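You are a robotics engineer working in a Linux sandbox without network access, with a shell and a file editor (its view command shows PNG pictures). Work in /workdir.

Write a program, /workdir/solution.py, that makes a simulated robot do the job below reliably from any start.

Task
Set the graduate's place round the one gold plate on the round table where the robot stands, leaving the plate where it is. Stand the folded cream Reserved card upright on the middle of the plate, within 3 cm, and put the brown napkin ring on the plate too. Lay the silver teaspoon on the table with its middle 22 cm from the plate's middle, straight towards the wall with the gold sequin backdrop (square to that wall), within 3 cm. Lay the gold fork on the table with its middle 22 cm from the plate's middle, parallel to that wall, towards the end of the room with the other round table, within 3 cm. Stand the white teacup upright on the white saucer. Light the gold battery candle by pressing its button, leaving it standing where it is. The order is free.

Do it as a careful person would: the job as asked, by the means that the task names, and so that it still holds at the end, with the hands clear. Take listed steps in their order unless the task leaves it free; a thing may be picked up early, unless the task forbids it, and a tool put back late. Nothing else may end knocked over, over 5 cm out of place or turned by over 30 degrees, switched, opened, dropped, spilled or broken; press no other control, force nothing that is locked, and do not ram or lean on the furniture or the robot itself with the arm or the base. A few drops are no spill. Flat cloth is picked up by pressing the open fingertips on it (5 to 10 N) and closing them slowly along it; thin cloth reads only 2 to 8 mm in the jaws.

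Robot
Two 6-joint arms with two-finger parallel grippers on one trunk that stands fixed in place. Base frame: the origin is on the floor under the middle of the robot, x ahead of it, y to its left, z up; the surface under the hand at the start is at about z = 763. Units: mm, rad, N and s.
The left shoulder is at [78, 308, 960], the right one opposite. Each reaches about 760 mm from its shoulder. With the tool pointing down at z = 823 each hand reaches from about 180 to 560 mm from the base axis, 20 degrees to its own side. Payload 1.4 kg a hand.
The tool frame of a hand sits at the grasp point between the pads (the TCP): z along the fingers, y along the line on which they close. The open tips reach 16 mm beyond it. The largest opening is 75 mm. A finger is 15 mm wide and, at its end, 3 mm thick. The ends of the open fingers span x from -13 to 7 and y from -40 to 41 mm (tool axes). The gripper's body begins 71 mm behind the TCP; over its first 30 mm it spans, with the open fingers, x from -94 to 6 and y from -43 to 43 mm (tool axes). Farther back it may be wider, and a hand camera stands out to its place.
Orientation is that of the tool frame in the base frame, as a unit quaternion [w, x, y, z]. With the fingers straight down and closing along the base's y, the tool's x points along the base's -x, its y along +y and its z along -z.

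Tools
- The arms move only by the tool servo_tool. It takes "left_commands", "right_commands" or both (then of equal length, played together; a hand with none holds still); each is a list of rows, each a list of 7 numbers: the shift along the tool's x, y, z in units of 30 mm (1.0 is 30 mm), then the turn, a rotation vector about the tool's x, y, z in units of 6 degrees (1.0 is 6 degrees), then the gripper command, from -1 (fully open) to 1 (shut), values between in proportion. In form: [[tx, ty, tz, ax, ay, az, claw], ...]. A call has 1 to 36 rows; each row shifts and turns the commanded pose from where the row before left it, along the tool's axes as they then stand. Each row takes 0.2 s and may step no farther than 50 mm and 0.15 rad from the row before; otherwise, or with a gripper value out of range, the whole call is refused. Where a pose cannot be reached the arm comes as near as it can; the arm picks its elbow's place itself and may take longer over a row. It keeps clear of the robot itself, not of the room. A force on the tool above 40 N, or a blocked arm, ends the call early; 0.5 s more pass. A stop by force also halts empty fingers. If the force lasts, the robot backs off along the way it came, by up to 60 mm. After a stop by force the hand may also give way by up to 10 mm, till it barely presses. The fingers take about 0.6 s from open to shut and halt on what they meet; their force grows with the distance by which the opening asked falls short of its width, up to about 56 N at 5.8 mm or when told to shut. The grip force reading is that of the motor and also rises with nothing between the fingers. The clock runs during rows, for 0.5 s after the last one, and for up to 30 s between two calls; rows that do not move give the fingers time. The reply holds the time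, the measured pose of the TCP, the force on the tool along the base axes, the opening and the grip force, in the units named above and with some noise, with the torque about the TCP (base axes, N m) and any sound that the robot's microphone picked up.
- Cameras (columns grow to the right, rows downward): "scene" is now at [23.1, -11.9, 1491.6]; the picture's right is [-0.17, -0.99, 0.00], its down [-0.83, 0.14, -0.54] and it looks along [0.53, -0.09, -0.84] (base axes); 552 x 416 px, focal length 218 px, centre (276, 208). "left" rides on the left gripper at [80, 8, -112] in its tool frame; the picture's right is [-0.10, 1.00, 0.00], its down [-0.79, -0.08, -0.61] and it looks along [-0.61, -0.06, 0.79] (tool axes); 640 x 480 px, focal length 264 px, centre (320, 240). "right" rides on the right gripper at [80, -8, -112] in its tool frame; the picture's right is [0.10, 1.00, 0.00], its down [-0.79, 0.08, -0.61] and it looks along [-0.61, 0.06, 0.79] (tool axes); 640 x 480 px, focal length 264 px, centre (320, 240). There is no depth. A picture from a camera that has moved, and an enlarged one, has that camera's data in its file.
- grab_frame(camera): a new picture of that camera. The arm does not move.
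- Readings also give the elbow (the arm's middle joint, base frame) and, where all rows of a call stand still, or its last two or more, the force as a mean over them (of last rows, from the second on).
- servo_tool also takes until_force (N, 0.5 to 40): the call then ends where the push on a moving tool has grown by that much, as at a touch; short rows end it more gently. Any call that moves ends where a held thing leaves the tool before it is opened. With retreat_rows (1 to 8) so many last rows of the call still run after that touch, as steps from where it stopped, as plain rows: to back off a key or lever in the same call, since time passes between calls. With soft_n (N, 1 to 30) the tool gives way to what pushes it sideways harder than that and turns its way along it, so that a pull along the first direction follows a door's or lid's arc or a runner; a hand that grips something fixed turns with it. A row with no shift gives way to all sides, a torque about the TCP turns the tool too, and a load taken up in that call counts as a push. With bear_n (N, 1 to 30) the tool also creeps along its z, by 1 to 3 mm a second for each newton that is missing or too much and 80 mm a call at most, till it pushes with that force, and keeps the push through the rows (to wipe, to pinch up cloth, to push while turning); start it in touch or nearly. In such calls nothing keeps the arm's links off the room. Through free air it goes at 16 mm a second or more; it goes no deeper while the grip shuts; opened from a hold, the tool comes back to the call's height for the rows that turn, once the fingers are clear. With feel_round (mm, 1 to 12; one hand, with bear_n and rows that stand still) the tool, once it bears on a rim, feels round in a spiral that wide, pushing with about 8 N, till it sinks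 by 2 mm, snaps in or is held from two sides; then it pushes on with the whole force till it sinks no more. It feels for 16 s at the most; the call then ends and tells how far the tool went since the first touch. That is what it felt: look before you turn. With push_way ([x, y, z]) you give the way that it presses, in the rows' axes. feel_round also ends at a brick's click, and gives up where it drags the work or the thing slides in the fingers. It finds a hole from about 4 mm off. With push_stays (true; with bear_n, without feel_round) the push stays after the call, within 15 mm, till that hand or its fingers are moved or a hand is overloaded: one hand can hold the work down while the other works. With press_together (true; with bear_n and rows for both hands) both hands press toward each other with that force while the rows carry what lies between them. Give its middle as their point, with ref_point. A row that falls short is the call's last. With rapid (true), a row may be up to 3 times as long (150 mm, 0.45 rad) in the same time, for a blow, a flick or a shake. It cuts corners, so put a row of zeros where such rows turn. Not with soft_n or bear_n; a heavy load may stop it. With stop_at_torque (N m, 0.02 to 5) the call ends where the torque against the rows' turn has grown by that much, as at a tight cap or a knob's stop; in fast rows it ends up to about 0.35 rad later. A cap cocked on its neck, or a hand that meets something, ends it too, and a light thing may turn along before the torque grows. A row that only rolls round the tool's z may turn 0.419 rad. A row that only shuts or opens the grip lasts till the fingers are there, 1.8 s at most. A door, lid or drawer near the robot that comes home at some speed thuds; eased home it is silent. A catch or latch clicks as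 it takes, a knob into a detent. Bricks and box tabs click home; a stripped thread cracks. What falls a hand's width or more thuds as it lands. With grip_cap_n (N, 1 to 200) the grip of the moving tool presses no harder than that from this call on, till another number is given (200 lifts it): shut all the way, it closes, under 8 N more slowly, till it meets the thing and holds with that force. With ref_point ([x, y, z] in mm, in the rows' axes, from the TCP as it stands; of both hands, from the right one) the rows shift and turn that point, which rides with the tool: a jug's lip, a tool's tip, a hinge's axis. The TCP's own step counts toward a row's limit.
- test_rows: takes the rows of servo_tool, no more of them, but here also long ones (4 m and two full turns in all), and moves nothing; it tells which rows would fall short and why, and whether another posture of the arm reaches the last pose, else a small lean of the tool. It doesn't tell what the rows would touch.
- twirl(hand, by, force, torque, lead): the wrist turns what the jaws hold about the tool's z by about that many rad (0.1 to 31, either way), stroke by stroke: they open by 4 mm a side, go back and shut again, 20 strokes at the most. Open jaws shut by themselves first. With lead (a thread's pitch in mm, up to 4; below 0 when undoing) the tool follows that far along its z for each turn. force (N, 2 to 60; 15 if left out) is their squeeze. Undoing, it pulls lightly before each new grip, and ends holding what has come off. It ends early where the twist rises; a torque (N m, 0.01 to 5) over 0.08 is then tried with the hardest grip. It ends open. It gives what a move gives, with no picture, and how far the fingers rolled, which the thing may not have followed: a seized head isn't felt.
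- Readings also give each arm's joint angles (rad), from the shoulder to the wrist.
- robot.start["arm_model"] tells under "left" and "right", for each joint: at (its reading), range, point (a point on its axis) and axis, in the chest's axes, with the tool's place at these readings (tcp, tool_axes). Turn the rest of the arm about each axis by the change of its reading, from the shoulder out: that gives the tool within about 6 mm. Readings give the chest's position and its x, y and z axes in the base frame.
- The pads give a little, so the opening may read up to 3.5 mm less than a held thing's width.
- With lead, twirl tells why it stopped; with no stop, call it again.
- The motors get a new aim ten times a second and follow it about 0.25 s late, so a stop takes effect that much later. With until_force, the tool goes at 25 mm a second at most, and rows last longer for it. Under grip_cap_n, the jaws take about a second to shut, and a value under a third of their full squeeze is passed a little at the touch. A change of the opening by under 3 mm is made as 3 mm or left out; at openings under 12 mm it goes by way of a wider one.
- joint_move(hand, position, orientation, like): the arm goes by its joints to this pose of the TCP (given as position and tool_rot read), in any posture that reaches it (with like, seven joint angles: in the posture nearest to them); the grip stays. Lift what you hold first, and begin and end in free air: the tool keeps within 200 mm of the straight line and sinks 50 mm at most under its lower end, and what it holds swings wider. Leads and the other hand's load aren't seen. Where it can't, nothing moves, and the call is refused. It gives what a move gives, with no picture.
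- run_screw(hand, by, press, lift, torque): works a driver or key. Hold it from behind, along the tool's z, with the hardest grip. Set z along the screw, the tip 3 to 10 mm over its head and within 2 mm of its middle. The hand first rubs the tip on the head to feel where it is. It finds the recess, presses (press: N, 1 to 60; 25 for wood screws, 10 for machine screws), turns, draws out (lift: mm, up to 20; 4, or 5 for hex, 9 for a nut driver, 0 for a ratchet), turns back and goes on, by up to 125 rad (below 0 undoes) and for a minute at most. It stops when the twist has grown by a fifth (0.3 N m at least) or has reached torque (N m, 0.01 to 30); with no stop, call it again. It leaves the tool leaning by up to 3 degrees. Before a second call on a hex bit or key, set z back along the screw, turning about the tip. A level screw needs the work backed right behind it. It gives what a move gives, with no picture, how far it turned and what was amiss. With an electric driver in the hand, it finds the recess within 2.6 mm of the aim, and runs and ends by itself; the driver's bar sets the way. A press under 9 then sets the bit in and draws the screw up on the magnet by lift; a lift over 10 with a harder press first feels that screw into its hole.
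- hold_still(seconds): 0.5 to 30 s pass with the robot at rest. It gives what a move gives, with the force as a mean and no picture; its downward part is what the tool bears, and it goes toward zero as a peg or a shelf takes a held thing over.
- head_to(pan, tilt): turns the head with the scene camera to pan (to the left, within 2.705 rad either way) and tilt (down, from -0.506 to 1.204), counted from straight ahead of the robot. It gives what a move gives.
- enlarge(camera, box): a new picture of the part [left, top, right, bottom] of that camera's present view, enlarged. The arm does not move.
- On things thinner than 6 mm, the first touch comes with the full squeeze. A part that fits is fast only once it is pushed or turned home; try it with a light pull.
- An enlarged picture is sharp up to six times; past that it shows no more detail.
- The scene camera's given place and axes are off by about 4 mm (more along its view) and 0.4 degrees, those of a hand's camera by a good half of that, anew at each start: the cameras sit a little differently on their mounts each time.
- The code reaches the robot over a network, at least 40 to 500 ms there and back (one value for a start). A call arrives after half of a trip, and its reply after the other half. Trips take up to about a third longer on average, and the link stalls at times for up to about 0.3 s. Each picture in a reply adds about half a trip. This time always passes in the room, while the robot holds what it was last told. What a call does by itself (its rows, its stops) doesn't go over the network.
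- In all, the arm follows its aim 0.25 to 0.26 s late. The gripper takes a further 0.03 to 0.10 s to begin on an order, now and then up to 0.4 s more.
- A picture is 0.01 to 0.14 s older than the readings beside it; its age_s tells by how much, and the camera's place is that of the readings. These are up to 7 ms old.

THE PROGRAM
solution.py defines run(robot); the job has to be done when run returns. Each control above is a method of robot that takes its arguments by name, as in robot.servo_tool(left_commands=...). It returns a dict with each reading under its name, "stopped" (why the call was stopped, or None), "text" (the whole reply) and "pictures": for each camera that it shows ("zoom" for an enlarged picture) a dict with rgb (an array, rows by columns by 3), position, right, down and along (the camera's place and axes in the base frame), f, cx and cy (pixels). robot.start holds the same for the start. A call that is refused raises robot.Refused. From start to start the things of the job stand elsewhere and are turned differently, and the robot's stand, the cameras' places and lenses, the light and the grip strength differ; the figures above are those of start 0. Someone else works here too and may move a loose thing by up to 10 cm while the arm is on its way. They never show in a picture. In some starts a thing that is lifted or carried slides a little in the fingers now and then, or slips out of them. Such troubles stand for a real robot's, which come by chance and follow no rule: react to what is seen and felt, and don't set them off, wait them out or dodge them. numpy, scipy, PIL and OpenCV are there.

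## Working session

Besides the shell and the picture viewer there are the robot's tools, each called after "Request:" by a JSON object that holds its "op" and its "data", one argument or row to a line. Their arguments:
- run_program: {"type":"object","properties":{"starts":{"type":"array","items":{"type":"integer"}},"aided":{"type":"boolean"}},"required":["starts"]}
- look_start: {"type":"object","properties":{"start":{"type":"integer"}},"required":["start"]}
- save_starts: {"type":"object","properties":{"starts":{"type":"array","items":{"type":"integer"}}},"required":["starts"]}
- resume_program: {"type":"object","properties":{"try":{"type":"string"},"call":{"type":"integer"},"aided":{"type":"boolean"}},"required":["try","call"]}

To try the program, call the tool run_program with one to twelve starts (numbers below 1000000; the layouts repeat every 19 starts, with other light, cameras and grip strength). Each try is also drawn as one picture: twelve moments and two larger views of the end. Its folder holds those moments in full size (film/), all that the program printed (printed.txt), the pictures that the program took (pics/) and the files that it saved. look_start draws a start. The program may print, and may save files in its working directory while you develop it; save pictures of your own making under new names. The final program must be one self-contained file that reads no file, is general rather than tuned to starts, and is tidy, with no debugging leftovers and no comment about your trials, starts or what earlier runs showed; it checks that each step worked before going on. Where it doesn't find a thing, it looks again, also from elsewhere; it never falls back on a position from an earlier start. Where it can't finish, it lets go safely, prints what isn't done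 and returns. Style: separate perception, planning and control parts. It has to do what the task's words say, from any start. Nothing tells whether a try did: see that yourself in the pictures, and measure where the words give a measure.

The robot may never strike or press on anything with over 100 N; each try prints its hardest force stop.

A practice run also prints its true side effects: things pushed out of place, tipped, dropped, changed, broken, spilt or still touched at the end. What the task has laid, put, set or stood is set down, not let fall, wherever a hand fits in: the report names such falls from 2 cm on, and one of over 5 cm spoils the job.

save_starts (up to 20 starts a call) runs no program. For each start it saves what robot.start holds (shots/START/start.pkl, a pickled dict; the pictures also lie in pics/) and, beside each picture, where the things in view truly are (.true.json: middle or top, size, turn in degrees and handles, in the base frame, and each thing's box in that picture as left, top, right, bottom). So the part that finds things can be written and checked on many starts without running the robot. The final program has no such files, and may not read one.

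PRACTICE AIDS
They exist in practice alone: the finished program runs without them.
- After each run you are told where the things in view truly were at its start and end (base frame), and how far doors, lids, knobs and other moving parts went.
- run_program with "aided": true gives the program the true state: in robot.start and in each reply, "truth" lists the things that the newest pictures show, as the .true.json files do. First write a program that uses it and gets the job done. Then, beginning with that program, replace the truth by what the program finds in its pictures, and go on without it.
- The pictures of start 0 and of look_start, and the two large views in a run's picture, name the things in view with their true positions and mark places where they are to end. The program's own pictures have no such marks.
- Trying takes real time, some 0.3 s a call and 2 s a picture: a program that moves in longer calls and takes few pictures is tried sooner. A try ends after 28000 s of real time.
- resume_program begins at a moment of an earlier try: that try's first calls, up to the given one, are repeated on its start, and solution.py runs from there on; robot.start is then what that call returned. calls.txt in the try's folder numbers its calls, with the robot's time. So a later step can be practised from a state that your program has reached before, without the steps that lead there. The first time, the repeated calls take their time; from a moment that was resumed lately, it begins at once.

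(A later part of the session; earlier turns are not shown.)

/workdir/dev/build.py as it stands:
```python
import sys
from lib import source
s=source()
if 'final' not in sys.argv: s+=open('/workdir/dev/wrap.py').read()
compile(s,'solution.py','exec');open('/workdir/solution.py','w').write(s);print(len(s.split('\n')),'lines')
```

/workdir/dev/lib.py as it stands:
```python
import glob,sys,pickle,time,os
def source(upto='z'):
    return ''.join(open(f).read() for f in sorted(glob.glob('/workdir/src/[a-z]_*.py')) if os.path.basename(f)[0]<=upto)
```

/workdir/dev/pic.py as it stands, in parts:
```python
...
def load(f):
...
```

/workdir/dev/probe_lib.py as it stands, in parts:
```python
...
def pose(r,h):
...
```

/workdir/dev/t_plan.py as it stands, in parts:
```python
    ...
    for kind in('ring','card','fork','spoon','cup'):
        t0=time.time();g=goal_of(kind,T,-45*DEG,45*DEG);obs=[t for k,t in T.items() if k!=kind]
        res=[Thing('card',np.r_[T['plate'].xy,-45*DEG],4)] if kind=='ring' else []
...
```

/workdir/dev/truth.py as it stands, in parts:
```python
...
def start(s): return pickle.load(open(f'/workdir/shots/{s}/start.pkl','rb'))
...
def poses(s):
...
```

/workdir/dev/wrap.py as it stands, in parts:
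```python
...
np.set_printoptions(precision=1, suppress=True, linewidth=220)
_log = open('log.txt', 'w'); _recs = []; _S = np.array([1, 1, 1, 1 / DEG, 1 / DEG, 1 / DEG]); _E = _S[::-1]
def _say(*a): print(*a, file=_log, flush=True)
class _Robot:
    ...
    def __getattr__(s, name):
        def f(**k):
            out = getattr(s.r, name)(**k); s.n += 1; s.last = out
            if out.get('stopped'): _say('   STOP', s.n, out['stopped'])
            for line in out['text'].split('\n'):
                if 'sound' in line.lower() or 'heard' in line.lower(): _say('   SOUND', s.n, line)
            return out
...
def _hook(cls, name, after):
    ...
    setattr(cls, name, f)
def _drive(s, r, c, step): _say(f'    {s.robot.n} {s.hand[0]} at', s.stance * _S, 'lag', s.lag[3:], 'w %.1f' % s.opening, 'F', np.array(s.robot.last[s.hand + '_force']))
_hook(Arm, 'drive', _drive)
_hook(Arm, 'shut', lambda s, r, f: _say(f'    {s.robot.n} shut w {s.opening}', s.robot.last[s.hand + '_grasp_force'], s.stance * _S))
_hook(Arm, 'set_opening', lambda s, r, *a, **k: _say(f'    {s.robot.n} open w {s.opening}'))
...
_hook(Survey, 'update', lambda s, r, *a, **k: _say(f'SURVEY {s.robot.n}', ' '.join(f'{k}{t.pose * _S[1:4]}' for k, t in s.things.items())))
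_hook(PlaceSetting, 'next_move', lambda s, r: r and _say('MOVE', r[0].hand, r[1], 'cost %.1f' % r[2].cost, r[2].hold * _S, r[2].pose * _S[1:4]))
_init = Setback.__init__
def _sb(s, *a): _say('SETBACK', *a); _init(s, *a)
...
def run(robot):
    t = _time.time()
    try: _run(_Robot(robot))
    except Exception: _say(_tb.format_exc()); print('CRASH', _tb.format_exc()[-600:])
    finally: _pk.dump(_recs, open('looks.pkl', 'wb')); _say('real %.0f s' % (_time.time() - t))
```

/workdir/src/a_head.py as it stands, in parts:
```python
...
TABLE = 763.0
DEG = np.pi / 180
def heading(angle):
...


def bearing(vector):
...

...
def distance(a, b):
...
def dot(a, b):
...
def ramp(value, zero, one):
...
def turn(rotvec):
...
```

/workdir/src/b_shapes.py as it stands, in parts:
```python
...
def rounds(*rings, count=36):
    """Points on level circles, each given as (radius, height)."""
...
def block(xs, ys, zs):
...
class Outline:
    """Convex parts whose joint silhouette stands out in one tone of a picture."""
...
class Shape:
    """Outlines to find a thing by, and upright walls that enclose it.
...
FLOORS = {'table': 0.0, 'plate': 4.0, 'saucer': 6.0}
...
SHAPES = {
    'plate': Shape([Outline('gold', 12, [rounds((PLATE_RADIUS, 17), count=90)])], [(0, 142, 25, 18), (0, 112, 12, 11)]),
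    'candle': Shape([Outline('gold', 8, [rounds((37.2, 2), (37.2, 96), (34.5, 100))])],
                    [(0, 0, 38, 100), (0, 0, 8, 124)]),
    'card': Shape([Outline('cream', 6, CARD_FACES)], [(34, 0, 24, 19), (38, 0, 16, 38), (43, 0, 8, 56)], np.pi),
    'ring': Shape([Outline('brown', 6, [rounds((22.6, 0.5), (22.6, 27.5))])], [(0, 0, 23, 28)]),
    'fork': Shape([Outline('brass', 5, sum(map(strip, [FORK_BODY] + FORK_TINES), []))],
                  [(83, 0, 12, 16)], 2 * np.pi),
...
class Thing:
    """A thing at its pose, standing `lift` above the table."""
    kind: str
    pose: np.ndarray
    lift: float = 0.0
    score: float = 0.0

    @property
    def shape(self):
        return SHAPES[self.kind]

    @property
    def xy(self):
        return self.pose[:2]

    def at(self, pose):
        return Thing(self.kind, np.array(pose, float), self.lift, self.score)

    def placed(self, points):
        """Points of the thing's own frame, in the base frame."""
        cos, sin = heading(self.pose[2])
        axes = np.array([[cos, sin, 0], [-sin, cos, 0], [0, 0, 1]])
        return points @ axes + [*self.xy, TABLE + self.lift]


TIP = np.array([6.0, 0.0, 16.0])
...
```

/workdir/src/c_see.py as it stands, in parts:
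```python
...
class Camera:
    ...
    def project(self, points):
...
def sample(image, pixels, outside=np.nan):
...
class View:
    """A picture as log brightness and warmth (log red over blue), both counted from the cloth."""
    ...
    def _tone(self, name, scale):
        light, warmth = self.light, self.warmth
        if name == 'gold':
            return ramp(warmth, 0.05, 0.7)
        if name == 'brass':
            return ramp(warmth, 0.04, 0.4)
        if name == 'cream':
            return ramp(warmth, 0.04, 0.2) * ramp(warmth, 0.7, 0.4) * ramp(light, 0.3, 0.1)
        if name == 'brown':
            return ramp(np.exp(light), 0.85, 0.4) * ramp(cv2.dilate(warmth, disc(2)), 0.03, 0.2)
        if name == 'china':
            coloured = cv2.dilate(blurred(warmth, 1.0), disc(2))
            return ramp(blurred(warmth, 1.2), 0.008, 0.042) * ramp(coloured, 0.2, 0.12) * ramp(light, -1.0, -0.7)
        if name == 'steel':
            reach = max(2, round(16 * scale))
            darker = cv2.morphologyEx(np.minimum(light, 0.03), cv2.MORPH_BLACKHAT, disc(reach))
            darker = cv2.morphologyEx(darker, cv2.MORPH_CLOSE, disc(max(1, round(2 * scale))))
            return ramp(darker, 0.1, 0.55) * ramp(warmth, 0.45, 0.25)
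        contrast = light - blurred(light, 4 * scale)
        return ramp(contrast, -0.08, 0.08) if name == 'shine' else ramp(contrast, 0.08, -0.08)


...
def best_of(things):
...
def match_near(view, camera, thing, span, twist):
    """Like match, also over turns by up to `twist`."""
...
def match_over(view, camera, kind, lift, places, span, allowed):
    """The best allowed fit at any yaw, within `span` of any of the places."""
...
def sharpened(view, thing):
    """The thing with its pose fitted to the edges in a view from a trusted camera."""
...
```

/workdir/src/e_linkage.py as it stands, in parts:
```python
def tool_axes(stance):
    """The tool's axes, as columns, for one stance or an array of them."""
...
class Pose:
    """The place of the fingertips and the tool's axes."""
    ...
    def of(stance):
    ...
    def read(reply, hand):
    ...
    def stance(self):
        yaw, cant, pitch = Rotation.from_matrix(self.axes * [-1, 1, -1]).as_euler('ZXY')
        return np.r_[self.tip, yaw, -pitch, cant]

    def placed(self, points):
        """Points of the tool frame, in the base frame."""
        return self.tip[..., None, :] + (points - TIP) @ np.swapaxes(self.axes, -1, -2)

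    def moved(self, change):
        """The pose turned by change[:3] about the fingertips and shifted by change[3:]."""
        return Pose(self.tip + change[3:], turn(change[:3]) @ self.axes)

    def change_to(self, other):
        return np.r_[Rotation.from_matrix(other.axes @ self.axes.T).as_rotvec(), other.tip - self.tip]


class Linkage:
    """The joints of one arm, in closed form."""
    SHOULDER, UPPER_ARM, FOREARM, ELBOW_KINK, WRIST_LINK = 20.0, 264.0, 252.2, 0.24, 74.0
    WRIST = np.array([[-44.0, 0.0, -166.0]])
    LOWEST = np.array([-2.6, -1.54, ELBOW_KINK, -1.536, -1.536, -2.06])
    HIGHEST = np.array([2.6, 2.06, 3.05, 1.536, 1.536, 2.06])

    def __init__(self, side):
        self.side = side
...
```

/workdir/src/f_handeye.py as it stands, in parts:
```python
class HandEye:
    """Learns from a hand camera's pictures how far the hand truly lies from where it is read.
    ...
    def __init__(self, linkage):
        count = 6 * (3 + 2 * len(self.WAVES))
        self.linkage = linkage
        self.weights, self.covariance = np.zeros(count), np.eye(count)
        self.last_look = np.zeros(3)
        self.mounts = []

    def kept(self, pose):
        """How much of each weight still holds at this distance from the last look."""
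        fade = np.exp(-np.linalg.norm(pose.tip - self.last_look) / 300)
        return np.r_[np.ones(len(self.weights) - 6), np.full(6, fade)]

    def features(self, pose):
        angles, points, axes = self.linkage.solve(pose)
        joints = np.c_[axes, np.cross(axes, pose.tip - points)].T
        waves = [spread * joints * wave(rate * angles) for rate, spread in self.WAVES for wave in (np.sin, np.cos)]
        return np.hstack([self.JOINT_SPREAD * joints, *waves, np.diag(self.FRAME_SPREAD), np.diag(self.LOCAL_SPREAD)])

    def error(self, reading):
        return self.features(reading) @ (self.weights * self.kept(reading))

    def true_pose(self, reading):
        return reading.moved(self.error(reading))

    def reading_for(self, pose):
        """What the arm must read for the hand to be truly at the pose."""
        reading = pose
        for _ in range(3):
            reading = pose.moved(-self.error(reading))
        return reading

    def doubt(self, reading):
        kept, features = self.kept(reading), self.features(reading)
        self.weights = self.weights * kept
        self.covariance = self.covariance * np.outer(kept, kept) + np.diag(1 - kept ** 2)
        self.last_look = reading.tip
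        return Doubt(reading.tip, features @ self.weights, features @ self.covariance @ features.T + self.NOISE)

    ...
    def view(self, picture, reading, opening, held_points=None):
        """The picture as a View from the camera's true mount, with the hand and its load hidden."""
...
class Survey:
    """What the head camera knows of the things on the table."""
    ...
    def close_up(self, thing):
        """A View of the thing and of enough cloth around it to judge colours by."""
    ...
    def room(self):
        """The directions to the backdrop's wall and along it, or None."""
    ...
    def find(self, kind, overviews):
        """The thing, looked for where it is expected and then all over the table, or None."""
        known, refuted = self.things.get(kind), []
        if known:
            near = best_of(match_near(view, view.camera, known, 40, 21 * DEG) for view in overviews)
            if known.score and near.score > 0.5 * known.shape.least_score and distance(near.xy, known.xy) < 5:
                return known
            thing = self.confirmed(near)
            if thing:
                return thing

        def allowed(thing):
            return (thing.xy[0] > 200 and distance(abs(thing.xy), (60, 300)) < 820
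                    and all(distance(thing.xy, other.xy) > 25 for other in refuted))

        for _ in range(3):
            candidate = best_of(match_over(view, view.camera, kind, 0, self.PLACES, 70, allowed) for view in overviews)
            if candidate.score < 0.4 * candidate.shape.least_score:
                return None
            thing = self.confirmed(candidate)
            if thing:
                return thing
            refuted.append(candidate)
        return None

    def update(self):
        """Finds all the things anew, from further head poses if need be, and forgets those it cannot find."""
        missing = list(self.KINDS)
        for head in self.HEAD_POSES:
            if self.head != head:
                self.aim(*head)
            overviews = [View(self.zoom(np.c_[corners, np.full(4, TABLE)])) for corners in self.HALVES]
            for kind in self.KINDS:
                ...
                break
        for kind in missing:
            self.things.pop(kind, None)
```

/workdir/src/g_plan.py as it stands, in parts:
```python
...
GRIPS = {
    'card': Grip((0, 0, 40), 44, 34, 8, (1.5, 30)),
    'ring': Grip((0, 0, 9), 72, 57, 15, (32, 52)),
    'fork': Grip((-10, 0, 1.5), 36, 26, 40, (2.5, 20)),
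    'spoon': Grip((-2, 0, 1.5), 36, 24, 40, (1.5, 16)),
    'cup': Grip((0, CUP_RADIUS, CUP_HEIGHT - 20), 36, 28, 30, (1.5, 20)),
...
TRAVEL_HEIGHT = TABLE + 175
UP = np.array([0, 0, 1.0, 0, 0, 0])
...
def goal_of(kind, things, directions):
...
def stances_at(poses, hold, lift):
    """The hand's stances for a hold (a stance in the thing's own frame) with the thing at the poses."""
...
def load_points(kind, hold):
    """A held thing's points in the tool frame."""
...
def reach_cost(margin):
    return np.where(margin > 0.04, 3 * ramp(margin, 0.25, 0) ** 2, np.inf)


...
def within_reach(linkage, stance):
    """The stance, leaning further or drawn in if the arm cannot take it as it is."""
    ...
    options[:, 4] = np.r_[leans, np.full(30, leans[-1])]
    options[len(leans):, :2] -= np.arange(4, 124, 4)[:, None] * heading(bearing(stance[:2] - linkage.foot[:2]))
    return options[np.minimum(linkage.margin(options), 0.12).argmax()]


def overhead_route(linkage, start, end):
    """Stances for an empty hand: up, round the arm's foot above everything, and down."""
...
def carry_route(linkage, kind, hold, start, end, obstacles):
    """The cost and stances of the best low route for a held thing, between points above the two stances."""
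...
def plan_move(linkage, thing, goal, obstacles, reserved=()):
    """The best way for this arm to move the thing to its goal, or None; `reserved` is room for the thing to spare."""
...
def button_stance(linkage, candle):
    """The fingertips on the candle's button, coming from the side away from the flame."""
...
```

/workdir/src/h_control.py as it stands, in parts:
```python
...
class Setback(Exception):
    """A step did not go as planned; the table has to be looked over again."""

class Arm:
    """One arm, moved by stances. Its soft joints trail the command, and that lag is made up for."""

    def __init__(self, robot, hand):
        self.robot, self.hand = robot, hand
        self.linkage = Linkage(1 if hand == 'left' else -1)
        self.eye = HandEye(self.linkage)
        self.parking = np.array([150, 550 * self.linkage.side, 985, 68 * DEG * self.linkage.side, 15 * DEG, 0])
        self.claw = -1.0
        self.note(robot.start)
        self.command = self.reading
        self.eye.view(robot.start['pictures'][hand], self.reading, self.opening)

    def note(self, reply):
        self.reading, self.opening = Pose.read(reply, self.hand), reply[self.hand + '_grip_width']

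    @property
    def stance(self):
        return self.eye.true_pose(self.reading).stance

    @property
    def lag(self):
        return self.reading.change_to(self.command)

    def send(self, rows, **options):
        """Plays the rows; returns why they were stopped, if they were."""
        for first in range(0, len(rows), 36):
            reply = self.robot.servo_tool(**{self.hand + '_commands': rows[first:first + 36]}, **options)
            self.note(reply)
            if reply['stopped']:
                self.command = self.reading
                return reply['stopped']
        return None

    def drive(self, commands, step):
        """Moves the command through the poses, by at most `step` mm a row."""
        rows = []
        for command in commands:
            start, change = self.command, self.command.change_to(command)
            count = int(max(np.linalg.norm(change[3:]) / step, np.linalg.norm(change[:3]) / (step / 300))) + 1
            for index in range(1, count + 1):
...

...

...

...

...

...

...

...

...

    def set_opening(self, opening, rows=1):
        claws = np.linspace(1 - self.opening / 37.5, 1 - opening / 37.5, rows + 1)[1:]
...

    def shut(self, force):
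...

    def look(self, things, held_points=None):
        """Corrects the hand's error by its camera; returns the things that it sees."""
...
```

View /workdir/dev/s.png

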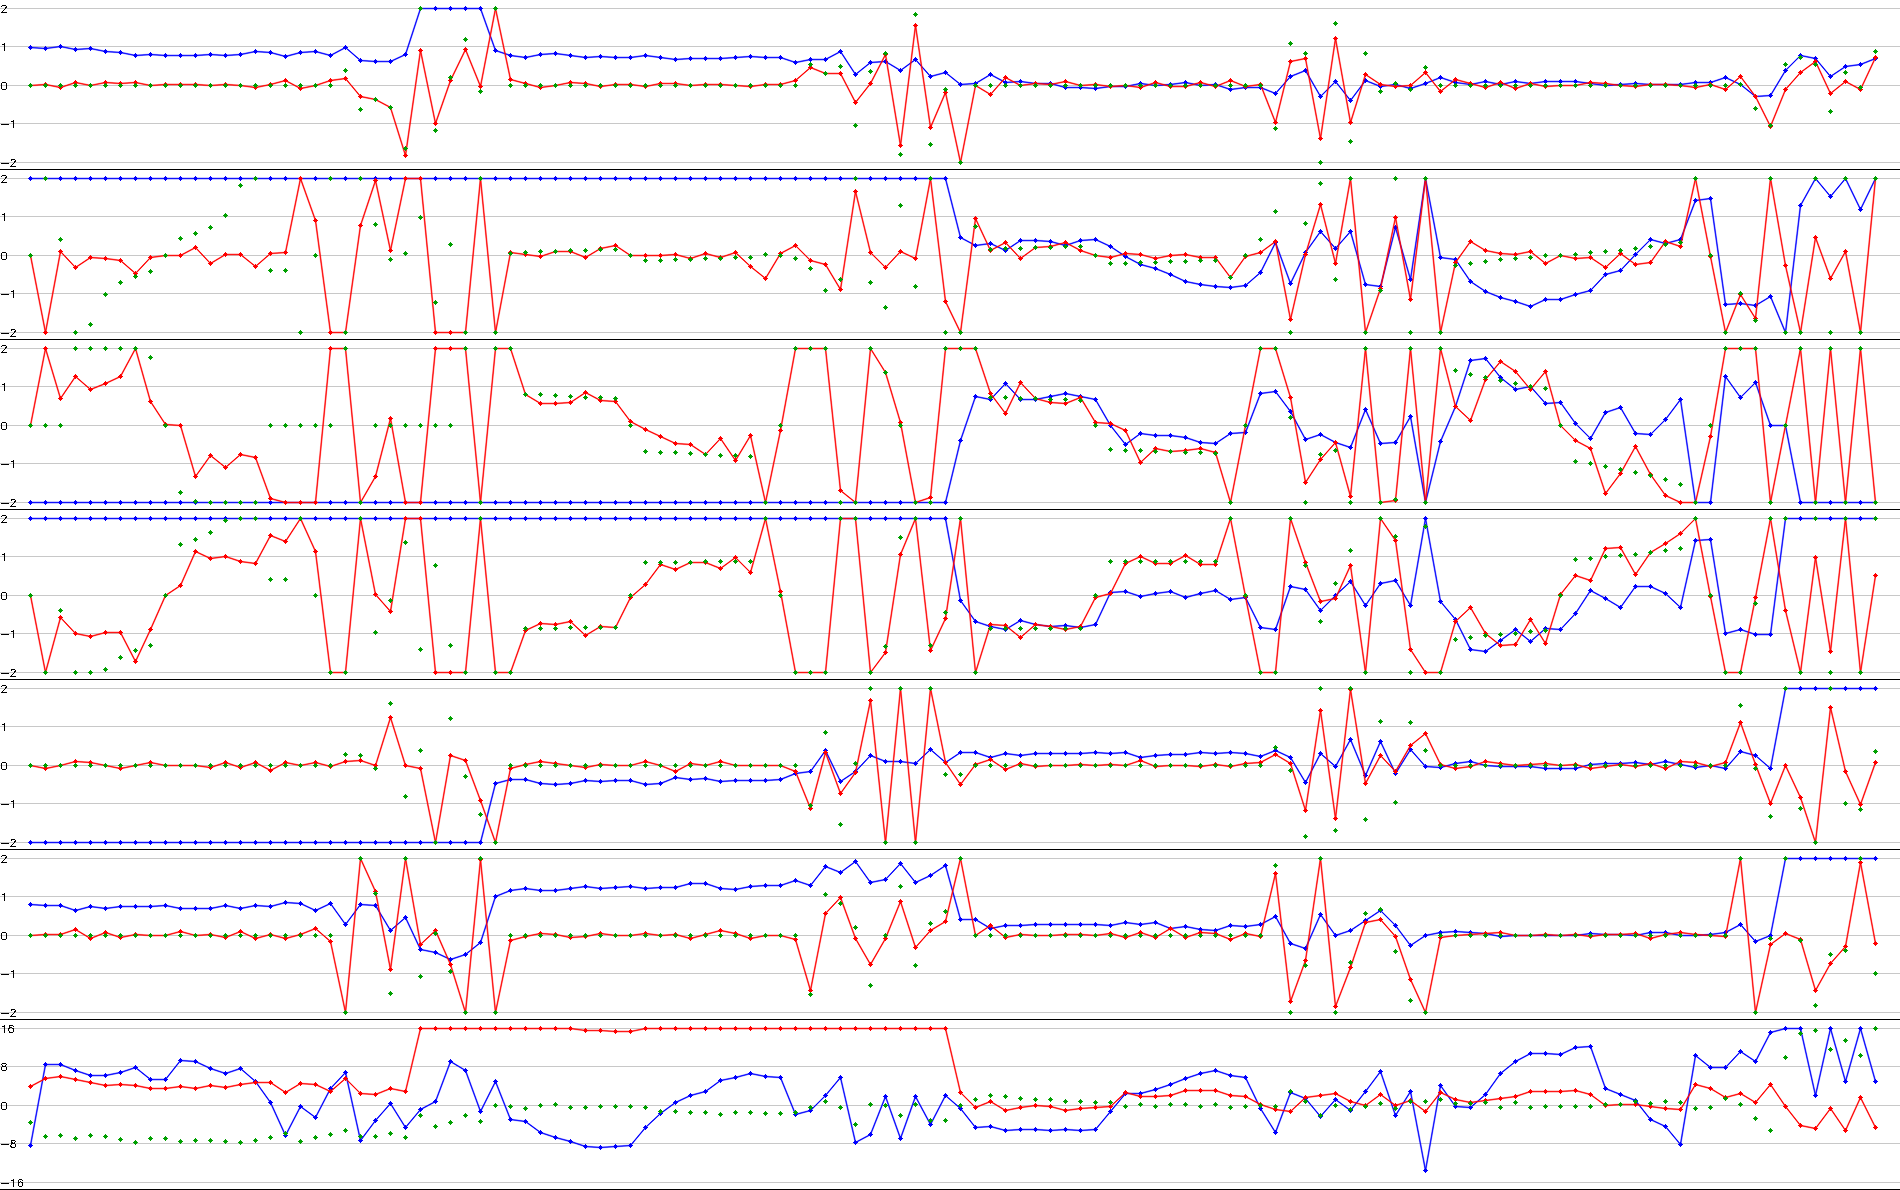

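```bash
cd /workdir && python3 - <<'EOF'
p='/workdir/src/e_linkage.py';s=open(p).read()
s=s.replace('''        return Pose(self.tip + change[3:], turn(change[:3]) @ self.axes)
''','''        return Pose(self.tip + change[..., 3:], turn(change[..., :3]) @ self.axes)
''')
s=s.replace('''    def change_to(self, other):
        return np.r_[Rotation.from_matrix(other.axes @ self.axes.T).as_rotvec(), other.tip - self.tip]

''','')
s=s.replace('''        return np.r_[self.tip, yaw, -pitch, cant]
''','''        return np.r_[self.tip, yaw, -pitch, cant]

    @property
    def tcp(self):
        return self.tip - self.axes @ TIP
''')
a=s.index('class Linkage')
s=s[:a].rstrip('\n')+'''


def pointing(swing, pitch):
    """The unit vector at a bearing and at an angle from straight up."""
    return np.stack([np.cos(swing) * np.sin(pitch), np.sin(swing) * np.sin(pitch), np.cos(pitch) + 0 * swing], -1)


class Linkage:
    """The six joints of one arm, in closed form, for single poses or arrays of them."""
    SHOULDER, UPPER_ARM, FOREARM, ELBOW_KINK, WRIST_LINK = 20.0, 264.0, 252.2, 0.24, 74.0
    WRIST = np.array([-44.0, 0.0, -166.0]) - TIP
    LOWEST = np.array([-2.6, -1.54, ELBOW_KINK, -1.536, -1.536, -2.06])
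    HIGHEST = np.array([2.6, 2.06, 3.05, 1.536, 1.536, 2.06])
    MARGIN_SCALE = np.array([1, 1, 0.35, 1, 1, 1])

    def __init__(self, side):
        self.side = side
        self.foot = np.array([60.0, 300.0 * side, 960.0])

    def angles(self, pose):
        wrist, along = pose.tip + pose.axes @ self.WRIST, pose.axes[..., 2]
        swing = bearing(wrist - self.foot)
        out, across = pointing(swing, np.pi / 2), pointing(swing + np.pi / 2, np.pi / 2)
        link = np.arctan2(dot(along, out), along[..., 2]) % (2 * np.pi)
        chord = wrist - self.WRIST_LINK * pointing(swing, link) - self.foot - self.SHOULDER * out
        span, pitch = np.linalg.norm(chord, axis=-1), np.arctan2(dot(chord, out), chord[..., 2])

        def corner(near, far):
            return np.arccos(np.clip((near ** 2 + span ** 2 - far ** 2) / (2 * near * span), -1, 1))

        upper = pitch - corner(self.UPPER_ARM, self.FOREARM)
        fore = pitch + corner(self.FOREARM, self.UPPER_ARM) + self.ELBOW_KINK
        fifth = pointing(swing, link + np.pi / 2)
        return np.stack([swing, upper, fore - upper, link - fore, np.arcsin(dot(along, across)),
                         np.arctan2(dot(fifth, pose.axes[..., 1]), dot(fifth, pose.axes[..., 0]))], -1)

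    def chain(self, angles):
        """The hand's pose, and the 6 x 6 matrix of how each joint turns and shifts the fingertips."""
        swing, upper, bend, dip, tilt, roll = np.moveaxis(angles, -1, 0)
        link, across = upper + bend + dip, pointing(swing + np.pi / 2, np.pi / 2)
        shoulder = self.foot + self.SHOULDER * pointing(swing, np.pi / 2)
        elbow = shoulder + self.UPPER_ARM * pointing(swing, upper)
        fourth = elbow + self.FOREARM * pointing(swing, upper + bend - self.ELBOW_KINK)
        wrist = fourth + self.WRIST_LINK * pointing(swing, link)
        along = pointing(swing, link) * np.cos(tilt)[..., None] + across * np.sin(tilt)[..., None]
        fifth = pointing(swing, link + np.pi / 2)
        back = fifth * np.cos(roll)[..., None] - np.cross(along, fifth) * np.sin(roll)[..., None]
        axes = np.stack([back, np.cross(along, back), along], -1)
        tip = wrist - axes @ self.WRIST
        hinges = np.stack([pointing(swing, 0.0), across, across, across, fifth, along], -2)
        levers = tip[..., None, :] - np.stack(np.broadcast_arrays(self.foot, shoulder, elbow, fourth, wrist, wrist), -2)
        return Pose(tip, axes), np.swapaxes(np.concatenate([hinges, np.cross(hinges, levers)], -1), -1, -2)

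    def margin(self, angles):
        """How far the tightest joint stays from its limit, or the elbow from being stretched."""
        return (np.minimum(angles - self.LOWEST, self.HIGHEST - angles) * self.MARGIN_SCALE).min(-1)

    def limited(self, angles):
        return np.clip(angles, self.LOWEST + 0.04 / self.MARGIN_SCALE, self.HIGHEST - 0.02)


'''
open(p,'w').write(s)

p='/workdir/src/f_handeye.py';s=open(p).read()
a=s.index('    def kept');b=s.index('    def doubt')
s=s[:a]+'''    def kept(self, pose):
        """How much of each weight still holds at this distance from the last look."""
        fade = np.exp(-np.linalg.norm(pose.tip - self.last_look, axis=-1) / 300)
        return np.where(np.arange(len(self.weights)) < len(self.weights) - 6, 1.0, fade[..., None])

    def features(self, pose):
        angles = self.linkage.angles(pose)
        joints = self.linkage.chain(angles)[1]
        waves = [spread * joints * wave(rate * angles)[..., None, :]
                 for rate, spread in self.WAVES for wave in (np.sin, np.cos)]
        fixed = [np.broadcast_to(np.diag(spread), joints.shape) for spread in (self.FRAME_SPREAD, self.LOCAL_SPREAD)]
        return np.concatenate([self.JOINT_SPREAD * joints, *waves, *fixed], -1)

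    def error(self, reading):
        return dot(self.features(reading), (self.weights * self.kept(reading))[..., None, :])

    def true_pose(self, reading):
        return reading.moved(self.error(reading))

    def angles_for(self, stances):
        """The joint angles that the arm must read for the hand to be truly at each stance."""
        reading = pose = Pose.of(stances)
        for _ in range(3):
            reading = pose.moved(-self.error(reading))
        return self.linkage.angles(reading)

    def margin(self, stances):
        return self.linkage.margin(self.angles_for(stances))

'''+s[b:]
s=s.replace("        self.linkage = linkage\n","        self.linkage, self.foot = linkage, linkage.foot[:2]\n")
open(p,'w').write(s)

p='/workdir/src/g_plan.py';s=open(p).read()
s=s.replace("linkage.foot[:2]","model.foot").replace("linkage","model")
s=s.replace("np.where(margin > 0.04, 3 * ramp(margin, 0.25, 0) ** 2, np.inf)","np.where(margin > 0.07, 5 * ramp(margin, 0.28, 0) ** 2, np.inf)")
s=s.replace("np.minimum(model.margin(options), 0.12)","np.minimum(model.margin(options), 0.16)")
s=s.replace('''    return [within_reach(model, stance) for stance in across] + [end]''','''    return [within_reach(model, stance) for stance in across] + [end]''')
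open(p,'w').write(s)

p='/workdir/src/h_control.py';s=open(p).read()
a=s.index('class Arm');b=s.index('    def set_opening')
s=s[:a]+'''class Arm:
    """One arm, moved by stances.

    A soft joint only moves once its command leads it by its slack, counted from a rest lead that gravity
    shifts. The commands are given that lead, and the rest lead is learned from how each move comes out.
    """
    SLACK = np.array([0.25, 0.55, 0.5, 0.4, 0.3, 0.25]) * DEG

    def __init__(self, robot, hand):
        self.robot, self.hand = robot, hand
        self.linkage = Linkage(1 if hand == 'left' else -1)
        self.eye = HandEye(self.linkage)
        self.parking = np.array([150, 550 * self.linkage.side, 985, 68 * DEG * self.linkage.side, 15 * DEG, 0])
        self.claw = -1.0
        self.note(robot.start)
        self.command, self.rest_lead = self.reading, np.zeros(6)
        self.eye.view(robot.start['pictures'][hand], self.reading, self.opening)

    def note(self, reply):
        self.reading, self.opening = Pose.read(reply, self.hand), reply[self.hand + '_grip_width']
        self.clicked = 'click' in reply['text']

    @property
    def stance(self):
        return self.eye.true_pose(self.reading).stance

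    @property
    def lead(self):
        return self.linkage.angles(self.command) - self.linkage.angles(self.reading)

    def send(self, rows, **options):
        for first in range(0, len(rows), 36):
            reply = self.robot.servo_tool(**{self.hand + '_commands': rows[first:first + 36]}, **options)
            self.note(reply)
            if reply['stopped']:
                self.command, self.rest_lead = self.reading, np.zeros(6)
                raise Setback(f'the {self.hand} arm was stopped: {reply["stopped"]}')

    def drive(self, commands):
        """Moves the command through the poses, one row each, or more where a step would be too long."""
        rows = []
        for command in commands:
            shift = (command.tcp - self.command.tcp) @ self.command.axes
            twist = Rotation.from_matrix(self.command.axes.T @ command.axes).as_rotvec()
            count = 1 + int(max(np.linalg.norm(shift) / 48, np.linalg.norm(twist) / 0.14))
            rows += [[*(shift @ turn(twist * index / count) / count / 30), *(twist / count / (6 * DEG)), self.claw]
                     for index in range(count)]
            self.command = command
        self.send(np.array(rows).tolist())

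    def follow(self, stances, step=35):
        """Moves in straight lines through the stances, by at most `step` mm a row."""
        path = [self.stance]
        for stance in stances:
            change = abs(stance - path[-1])
            count = 1 + int(max(np.linalg.norm(change[:3]), 300 * np.linalg.norm(change[3:])) / step)
            path += list(np.linspace(path[-1], stance, count + 1)[1:])
        angles = self.eye.angles_for(np.array(path))
        lead, commands = self.lead, []
        for before, after in zip(angles, angles[1:]):
            lead = np.clip(lead + 5 * (after - before), self.rest_lead - self.SLACK, self.rest_lead + self.SLACK)
            commands.append(self.linkage.chain(self.linkage.limited(after + lead))[0])
        self.drive(commands)
        moved = abs(self.linkage.angles(self.reading) - angles[0]) > 0.3 * DEG
        self.rest_lead = np.clip(self.rest_lead + 0.7 * moved * (self.lead - lead),
                                 self.lead - self.SLACK, self.lead + self.SLACK)

    def settle(self, stance, tolerance=3.0):
        for _ in range(3):
            if np.linalg.norm(self.stance[:3] - stance[:3]) < tolerance:
                break
            self.follow([stance], 12)

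    def travel(self, stance):
        self.follow(overhead_route(self.eye, self.stance, stance))

    def lower(self, stance, beyond=0.0, give=5.0):
        """Lowers the hand in short steps to `beyond` under the stance; True if it met something or clicked first.

        A touch shows as steps that fall short by `give` in all; the command is then eased back to a light touch.
        """
        bottom, shortfall = stance[2] - beyond, 0.0
        for _ in range(16):
            height = self.stance[2]
            if height < bottom + 1:
                break
            if shortfall == 0:
                free_lead = self.rest_lead
            target = max(min(height - 4, stance[2] + 12), bottom)
            self.follow([stance + (target - stance[2]) * UP], step=8)
            shortfall = max(0.0, shortfall + self.stance[2] - target - 0.3 * (height - target))
            if self.clicked or shortfall > give + 6 * (self.stance[2] > stance[2] + 7):
                self.rest_lead = free_lead
                lead = np.clip(self.lead, free_lead - self.SLACK, free_lead + self.SLACK)
                self.drive([self.linkage.chain(self.linkage.limited(self.linkage.angles(self.reading) + lead))[0]])
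                return True
        return False

    def rise(self, height):
        self.follow([self.stance + height * UP], step=15)

'''+s[b:]
open(p,'w').write(s)
EOF
cd dev && cat > t_kin.py <<'EOF'
from lib import *
exec(source('h'))
np.set_printoptions(precision=3,suppress=True,linewidth=200)
k=Linkage(1);e=HandEye(k);e.weights=np.random.randn(len(e.weights))
S=np.array([[500,200,900,0,20*DEG,.1],[430,-100,800,-.3,40*DEG,0]])
a=k.angles(Pose.of(S));p,J=k.chain(a);print(abs(p.tip-S[:,:3]).max(),abs(p.axes-tool_axes(S)).max())
d=np.eye(6)*1e-5
print(np.array([(k.chain(a[0]+x)[0].tip-p.tip[0])/1e-5 for x in d]).T-J[0,3:])
print(e.true_pose(k.chain(e.angles_for(S[0]))[0]).stance-S[0],e.margin(S),e.margin(S[0]))
# flame light
from truth import poses
for s in(2,3,5,8,10,13,14,17):
    G=pickle.load(open(f'../runs/008_start{s}/log.pkl','rb'));P=poses(s)
    v=View(G['battery candle']);t=sharpened(v,match_near(v,v.camera,Thing('candle',P['candle']),25,0))
    px=v.camera.project(t.placed(block((-3,0,3),(-3,0,3),(104,108,112,116))))
    print(s,np.percentile(sample(v.light,px),[50,80]),np.median(sample(v.warmth,px)),np.median(G['battery candle']['rgb'].reshape(-1,3),0),end=' | ')
from pic import load
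for f in(375,395):
    p=load(f'../runs/009_start1/pics/{f}_zoom.png');v=View(p);t=sharpened(v,match_near(v,v.camera,Thing('candle',poses(1)['candle']),25,0))
    px=v.camera.project(t.placed(block((-3,0,3),(-3,0,3),(104,108,112,116))))
    print(f,np.percentile(sample(v.light,px),[50,80]),np.median(sample(v.warmth,px)))
EOF
python3 t_kin.py
```

```text
1.1368683772161603e-13 4.996003610813204e-16
[[ -0.002  -0.002  -0.001  -0.     84.264   0.   ]
 [  0.      0.001   0.      0.    352.299 -99.5  ]
 [  0.      0.      0.001   0.001  42.22   -9.983]]
[-0.069  0.001 -0.016 -0.    -0.    -0.   ] [0.413 0.467] 0.41330910759640954
2 [-0.217 -0.189] 0.36325654 [155. 150. 150.] | 3 [-0.226 -0.206] 0.35590413 [173. 167. 163.] | 5 [-0.184 -0.173] 0.35071582 [167. 164. 164.] | 8 [-0.221 -0.2  ] 0.36235237 [140. 163. 178.] | 10 [-0.225 -0.196] 0.3473616 [181. 180. 177.] | 13 [-0.217 -0.173] 0.35463712 [149. 147. 148.] | 14 [-0.183 -0.157] 0.34992695 [173. 163. 162.] | 17 [-0.199 -0.18 ] 0.3531626 [162. 160. 161.] | 375 [-0.228 -0.196] 0.36664665
395 [0.467 0.468] 0.0
```

```bash
cd /workdir && python3 - <<'EOF'
p='/workdir/src/e_linkage.py';s=open(p).read()
s=s.replace("across, across, across, fifth, along], -2)","across, across, across, -fifth, -along], -2)")
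open(p,'w').write(s)

p='/workdir/src/b_shapes.py';s=open(p).read()
s=s.replace('''    'fork': Shape''','''    'mirrored ring': Shape([Outline('dark', 6, [rounds((22.6, -18), (22.6, 27.5))])], [(0, 0, 23, 28)]),
    'fork': Shape''')
s=s.replace('''        return SHAPES[self.kind]
''','''        return SHAPES['mirrored ring' if self.kind == 'ring' and self.lift == FLOORS['plate'] else self.kind]
''')
s=s.replace('''"""A thing at its pose, standing `lift` above the table."""''','''"""A thing at its pose, standing `lift` above the table. With no score it is only believed to be there."""''')
open(p,'w').write(s)

p='/workdir/src/c_see.py';s=open(p).read()
s=s.replace('''        if name == 'china':''','''        if name == 'dark':
            return ramp(np.exp(light), 0.7, 0.35) * ramp(warmth, 0.15, 0.35)
        if name == 'china':''')
s=s.rstrip('\n')+'''


def is_lit(view, candle):
    """Whether the candle's flame is brighter than the cloth."""
    flame = view.camera.project(candle.placed(block((-2, 0, 2), (-2, 0, 2), (106, 110, 114))))
    return np.median(sample(view.light, flame, -1)) > 0.02


'''
open(p,'w').write(s)

p='/workdir/src/f_handeye.py';s=open(p).read()
s=s.replace('''            candidate = best_of(match_over(view, view.camera, kind, 0, self.PLACES, 70, allowed) for view in overviews)
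''','''            candidate = best_of(match_over(view, view.camera, kind, lift, places, span, allowed)
                                for view in overviews for lift, places, span in areas)
''')
s=s.replace('''        for _ in range(3):
            candidate =''','''        areas = [(0.0, self.PLACES, 70)]
        if kind == 'ring' and 'plate' in self.things:
            areas.append((FLOORS['plate'], [self.things['plate'].xy], 110))
        for _ in range(3):
            candidate =''')
s=s.replace('''        """Finds all the things anew, from further head poses if need be, and forgets those it cannot find."""''','''        """Finds all the things anew, from further head poses if need be; those it cannot find lose their score."""''')
s=s.replace('''        for kind in missing:
            self.things.pop(kind, None)
''','''        for kind in set(missing) & set(self.things):
            self.things[kind].score = 0

    def knows(self, *kinds):
        return all(kind in self.things and self.things[kind].score > 0 for kind in kinds)

    def candle_is_lit(self):
        view = self.close_up(self.things['candle'])
        return is_lit(view, match_near(view, view.camera, self.things['candle'], 16, 0))
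''')
open(p,'w').write(s)
EOF
cat > src/i_job.py <<'EOF'
# ======================================================================== the job

class PlaceSetting:
    """The job: each thing is moved until a survey shows it at its goal, and then the candle is lit."""
    ORDER = ('ring', 'card', 'fork', 'spoon', 'cup')
    TRIES = 5

    def __init__(self, robot):
        self.arms = [Arm(robot, hand) for hand in ('right', 'left')]
        self.survey = Survey(robot)
        self.things = self.survey.things
        self.directions = None
        self.tries = dict.fromkeys(self.ORDER + ('candle',), 0)

    def others(self, kind):
        return [thing for thing in self.things.values() if thing.kind != kind]

    def landmarks(self, but=None):
        return [thing for thing in self.others(but) if thing.score and not thing.lift]

    def goal(self, kind):
        if not self.survey.knows(kind, 'saucer' if kind == 'cup' else 'plate'):
            return None
        if kind in ('fork', 'spoon') and not self.directions:
            return None
        return goal_of(kind, self.things, self.directions)

    def in_place(self, kind):
        goal = self.goal(kind)
        return goal is not None and distance(goal.places, self.things[kind].xy).min() < goal.tolerance

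    def best_plan(self, kind, obstacles, reserved=()):
        """The better of the two arms' plans for the thing, as (arm, plan), or None."""
        plans = [(arm, plan_move(arm.eye, self.things[kind], self.goal(kind), obstacles, reserved)) for arm in self.arms]
        return min((option for option in plans if option[1]), key=lambda option: option[1].cost, default=None)

    def room_for_card(self):
        """The card as it is planned to stand on the plate, if it has yet to go there."""
        if self.goal('card') is None or self.in_place('card'):
            return []
        option = self.best_plan('card', [thing for thing in self.others('card') if thing.kind != 'ring'])
        return [Thing('card', option[1].pose, FLOORS['plate'])] if option else []

    def next_move(self):
        """The kind, arm and plan for the first misplaced thing that can be moved now, or None."""
        for kind in self.ORDER:
            if self.goal(kind) and not self.in_place(kind) and self.tries[kind] < self.TRIES:
                option = self.best_plan(kind, self.others(kind), self.room_for_card() if kind == 'ring' else ())
                if option:
                    return kind, *option
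        return None

    def calibrate(self, arm):
        """Lets the arm learn its error from two looks at the plate."""
        plate = self.things['plate'].xy
        yaw = bearing(plate - arm.eye.foot)
        for back, height, lean in ((90, 200, 8), (20, 150, 25)):
            arm.travel(within_reach(arm.eye, np.r_[plate - back * heading(yaw), TABLE + height, yaw, lean * DEG, 0]))
            if 'plate' not in arm.look(self.landmarks()):
                raise Setback(f'the {arm.hand} hand does not see the plate')

    def sight(self, arm, kind):
        """Looks at the thing with the hand's camera; returns how far that moves it relative to the hand."""
        before = self.things[kind].xy - arm.stance[:2]
        seen = arm.look(self.landmarks(but=kind) + [self.things[kind]])
        if kind not in seen:
            self.things[kind].score = 0
            raise Setback(f'the {kind} is not where it was')
        self.things[kind] = seen[kind]
        return distance(before, seen[kind].xy - arm.stance[:2])

    def home_in(self, arm, kind, stance_for):
        """Brings the hand just over its stance on the thing, looking on the way down; returns that stance."""
        arm.travel(within_reach(arm.eye, stance_for(self.things[kind]) + 80 * UP))
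        self.sight(arm, kind)
        for _ in range(3):
            arm.follow([stance_for(self.things[kind]) + 34 * UP], step=15)
            if self.sight(arm, kind) < 6:
                break
        return stance_for(self.things[kind])

    def check_grip(self, arm, kind):
        narrowest, widest = GRIPS[kind].widths
        if not narrowest < arm.opening < widest:
            raise Setback(f'the {kind} is not in the grip')

    def pick(self, arm, kind, hold):
        arm.set_opening(GRIPS[kind].opening)
        stance = self.home_in(arm, kind, lambda thing: stances_at(thing.pose, hold, thing.lift))
        flat = kind in ('fork', 'spoon')
        if arm.lower(stance, beyond=10 if flat else 0) and arm.stance[2] > stance[2] + 8:
            raise Setback(f'the fingers met something above the {kind}')
        self.things[kind].score = 0
        arm.shut(GRIPS[kind].force)
        self.check_grip(arm, kind)

    def carry(self, arm, kind, hold, stance):
        """Takes the held thing to just above the stance."""
        route = carry_route(arm.eye, kind, hold, arm.stance, stance, self.others(kind))[1]
        if route is None:
            raise Setback(f'there is no way for the {kind}')
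        arm.follow(route[:1], step=10)
        arm.settle(route[0], tolerance=6)
        self.check_grip(arm, kind)
        arm.follow(route[1:], step=20)
        self.check_grip(arm, kind)

    def move(self, kind, arm, plan):
        lift = self.goal(kind).lift
        self.pick(arm, kind, plan.hold)
        stance = stances_at(plan.pose, plan.hold, lift)
        self.carry(arm, kind, plan.hold, stance)
        arm.look(self.landmarks(), load_points(kind, plan.hold))
        arm.follow([stance + 26 * UP], step=10)
        arm.lower(stance, beyond=4)
        self.things[kind] = Thing(kind, plan.pose, lift)
        arm.set_opening(GRIPS[kind].release, rows=4)

    def press_button(self):
        options = [(*button_stance(arm.eye, self.things['candle']), arm) for arm in self.arms]
        cost, stance, arm = min(options, key=lambda option: option[0])
        if not np.isfinite(cost):
            raise Setback('the candle is out of reach')
        offset = stance - np.r_[self.things['candle'].xy, 0, 0, 0, 0]
        arm.set_opening(0)
        stance = self.home_in(arm, 'candle', lambda candle: offset + np.r_[candle.xy, 0, 0, 0, 0])
        arm.lower(stance, beyond=10, give=14)

    def withdraw(self):
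        for arm in self.arms:
            if distance(arm.stance, arm.parking) > 50:
                if arm.stance[2] < TRAVEL_HEIGHT - 50:
                    arm.rise(40)
                arm.travel(arm.parking)

    def run(self):
        self.withdraw()
        self.directions = self.survey.room()
        self.survey.update()
        for arm in self.arms:
            self.calibrate(arm)
            self.withdraw()
        while move := self.next_move():
            kind, arm, plan = move
            self.tries[kind] += 1
            try:
                self.move(kind, arm, plan)
            except Setback as setback:
                print(setback)
                arm.set_opening(GRIPS[kind].release, rows=4)
            self.withdraw()
            self.survey.update()
        while self.survey.knows('candle') and not self.survey.candle_is_lit() and self.tries['candle'] < self.TRIES:
            self.tries['candle'] += 1
            try:
                self.press_button()
            except Setback as setback:
                print(setback)
            self.withdraw()
            self.survey.update()
        print([kind for kind in self.ORDER if not self.in_place(kind)])


def run(robot):
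    PlaceSetting(robot).run()
EOF
python3 - <<'EOF'
p='/workdir/dev/wrap.py';s=open(p).read()
s=s.replace('''            if out.get('stopped'):''','''            for c, pic in out.get('pictures', {}).items(): _pics[s.n] = {k: v for k, v in pic.items() if k != 'rgb'} | {'png': cv2.imencode('.png', pic['rgb'])[1]}
            if name == 'servo_tool':
                odd = [l for l in out['text'].split('\\n') if not l.startswith(('time_s', 'left_', 'right_', 'chest', 'head pan', 'left joints allow', 'right joints allow', 'heard'))]
                if odd: _say('   TEXT', s.n, odd)
            if out.get('stopped'):''')
s=s.replace("_recs = [];","_recs = []; _pics = {};").replace("_pk.dump(_recs,","_pk.dump((_recs, _pics),")
a=s.index('def _drive');b=s.index("_hook(Arm, 'shut'")
s=s[:a]+'''def _follow(s, r, st, step=35): _say(f'    {s.robot.n} {s.hand[0]} at', (s.stance * _S).round(), 'miss', (s.stance - st[-1])[:3], 'lead', s.lead[:4] / DEG, 'm %.2f w %.1f' % (s.eye.margin(s.stance), s.opening))
_hook(Arm, 'follow', _follow)
'''+s[b:]
s=s.replace("_say('MOVE', r[0].hand, r[1],","_say('MOVE', r[1].hand, r[0],")
s=s.replace("_init = Setback","_hook(Survey, 'candle_is_lit', lambda s, r: _say('LIT', s.robot.n, r))\n_init = Setback")
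open(p,'w').write(s)
EOF
cd dev && python3 build.py && cat > t_ring.py <<'EOF'
from lib import *
exec(source('h'))
from pic import load
for f,xy in((74,(420,-150)),(72,(420,-150)),(181,(419,-216)),(353,(419,-216))):
    v=View(load(f'../runs/009_start1/pics/{f:03d}_zoom.png'));t=match_near(v,v.camera,Thing('ring',np.r_[xy,0.],4.),25,0);print(f,t,sharpened(v,t).pose)
EOF
python3 t_ring.py; sed -i 's/K={.L.:Linkage(1),.R.:Linkage(-1)}/K={"L":HandEye(Linkage(1)),"R":HandEye(Linkage(-1))}/; s/goal_of(kind,T,-45\*DEG,45\*DEG)/goal_of(kind,T,(-45*DEG,45*DEG))/' t_plan.py; python3 t_plan.py 0 1
```

```text
1440 lines
74 Thing(kind='ring', pose=array([ 421.42277244, -153.3991237 ,    0.        ]), lift=4.0, score=0.6792901158332825) [ 4.22113835e+02 -1.53236730e+02  8.28596337e-02]
72 Thing(kind='ring', pose=array([ 420.97073183, -153.5509919 ,    0.        ]), lift=4.0, score=0.6118154525756836) [ 4.21440300e+02 -1.53175299e+02  2.40852264e-02]
181 Thing(kind='ring', pose=array([ 415.55470253, -215.89484632,    0.        ]), lift=4.0, score=0.26485684514045715) [ 4.14915152e+02 -2.15708929e+02  9.37481567e-02]
353 Thing(kind='ring', pose=array([ 418.60693406, -217.54932572,    0.        ]), lift=4.0, score=0.2866387963294983) [ 4.18454496e+02 -2.17544938e+02 -4.72794887e-02]
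== 0
   ring L cost 4.6 [760. 261.  -3.  55.] [ 381. -150.   10.] margin 0.17 0.30 room 10 10 route 2.6 lift 46 [536. 239.] 0.4s
   card L cost 0.6 [585. 103.   0.  30.] [ 430. -105.  -40.] margin 0.30 0.35 room 59 25 route 1.3 lift 46 [508.  -1.] 0.2s
   fork L cost 0.5 [467. 232.   0.  30.] [578.  57. -40.] margin 0.34 0.29 room 58 24 route 0.9 lift 36 [523. 144.] 0.0s
   spoon R cost 0.2 [ 392. -424.    0.   20.] [ 582. -263.   20.] margin 0.32 0.30 room 48 22 route 0.9 lift 36 [ 487. -344.] 0.0s
   cup R cost 0.4 [ 496. -619.  -14.   35.] [ 640. -424.  -10.] margin 0.43 0.28 room 91 29 route 1.2 lift 46 [ 568. -522.] 0.4s
   button [(np.float64(inf), array([-90.,  15.])), (np.float64(0.5), array([30., 50.]))]
== 1
   ring L cost 1.8 [635. 156.  13.  45.] [ 417. -132.   10.] margin 0.37 0.27 room 31 10 route 1.8 lift 46 [617.  34.] 0.5s
   card L cost 0.6 [487.  45.   0.  30.] [ 360. -176.  -40.] margin 0.44 0.29 room 55 26 route 2.2 lift 46 [424. -66.] 0.3s
   fork L cost 0.4 [484. 252.   0.  25.] [506. -15. -30.] margin 0.40 0.31 room 61 22 route 0.9 lift 36 [495. 118.] 0.0s
   spoon R cost 0.1 [ 340. -417.    0.   15.] [ 511. -335.   20.] margin 0.28 0.43 room 44 23 route 0.9 lift 36 [ 425. -376.] 0.0s
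   cup R cost 0.2 [ 462. -664.  -42.   25.] [ 562. -498.  -40.] margin 0.30 0.27 room 97 29 route 1.3 lift 46 [ 512. -581.] 0.2s
   button [(np.float64(inf), array([-90.,  15.])), (np.float64(0.5), array([-30.,  50.]))]
```

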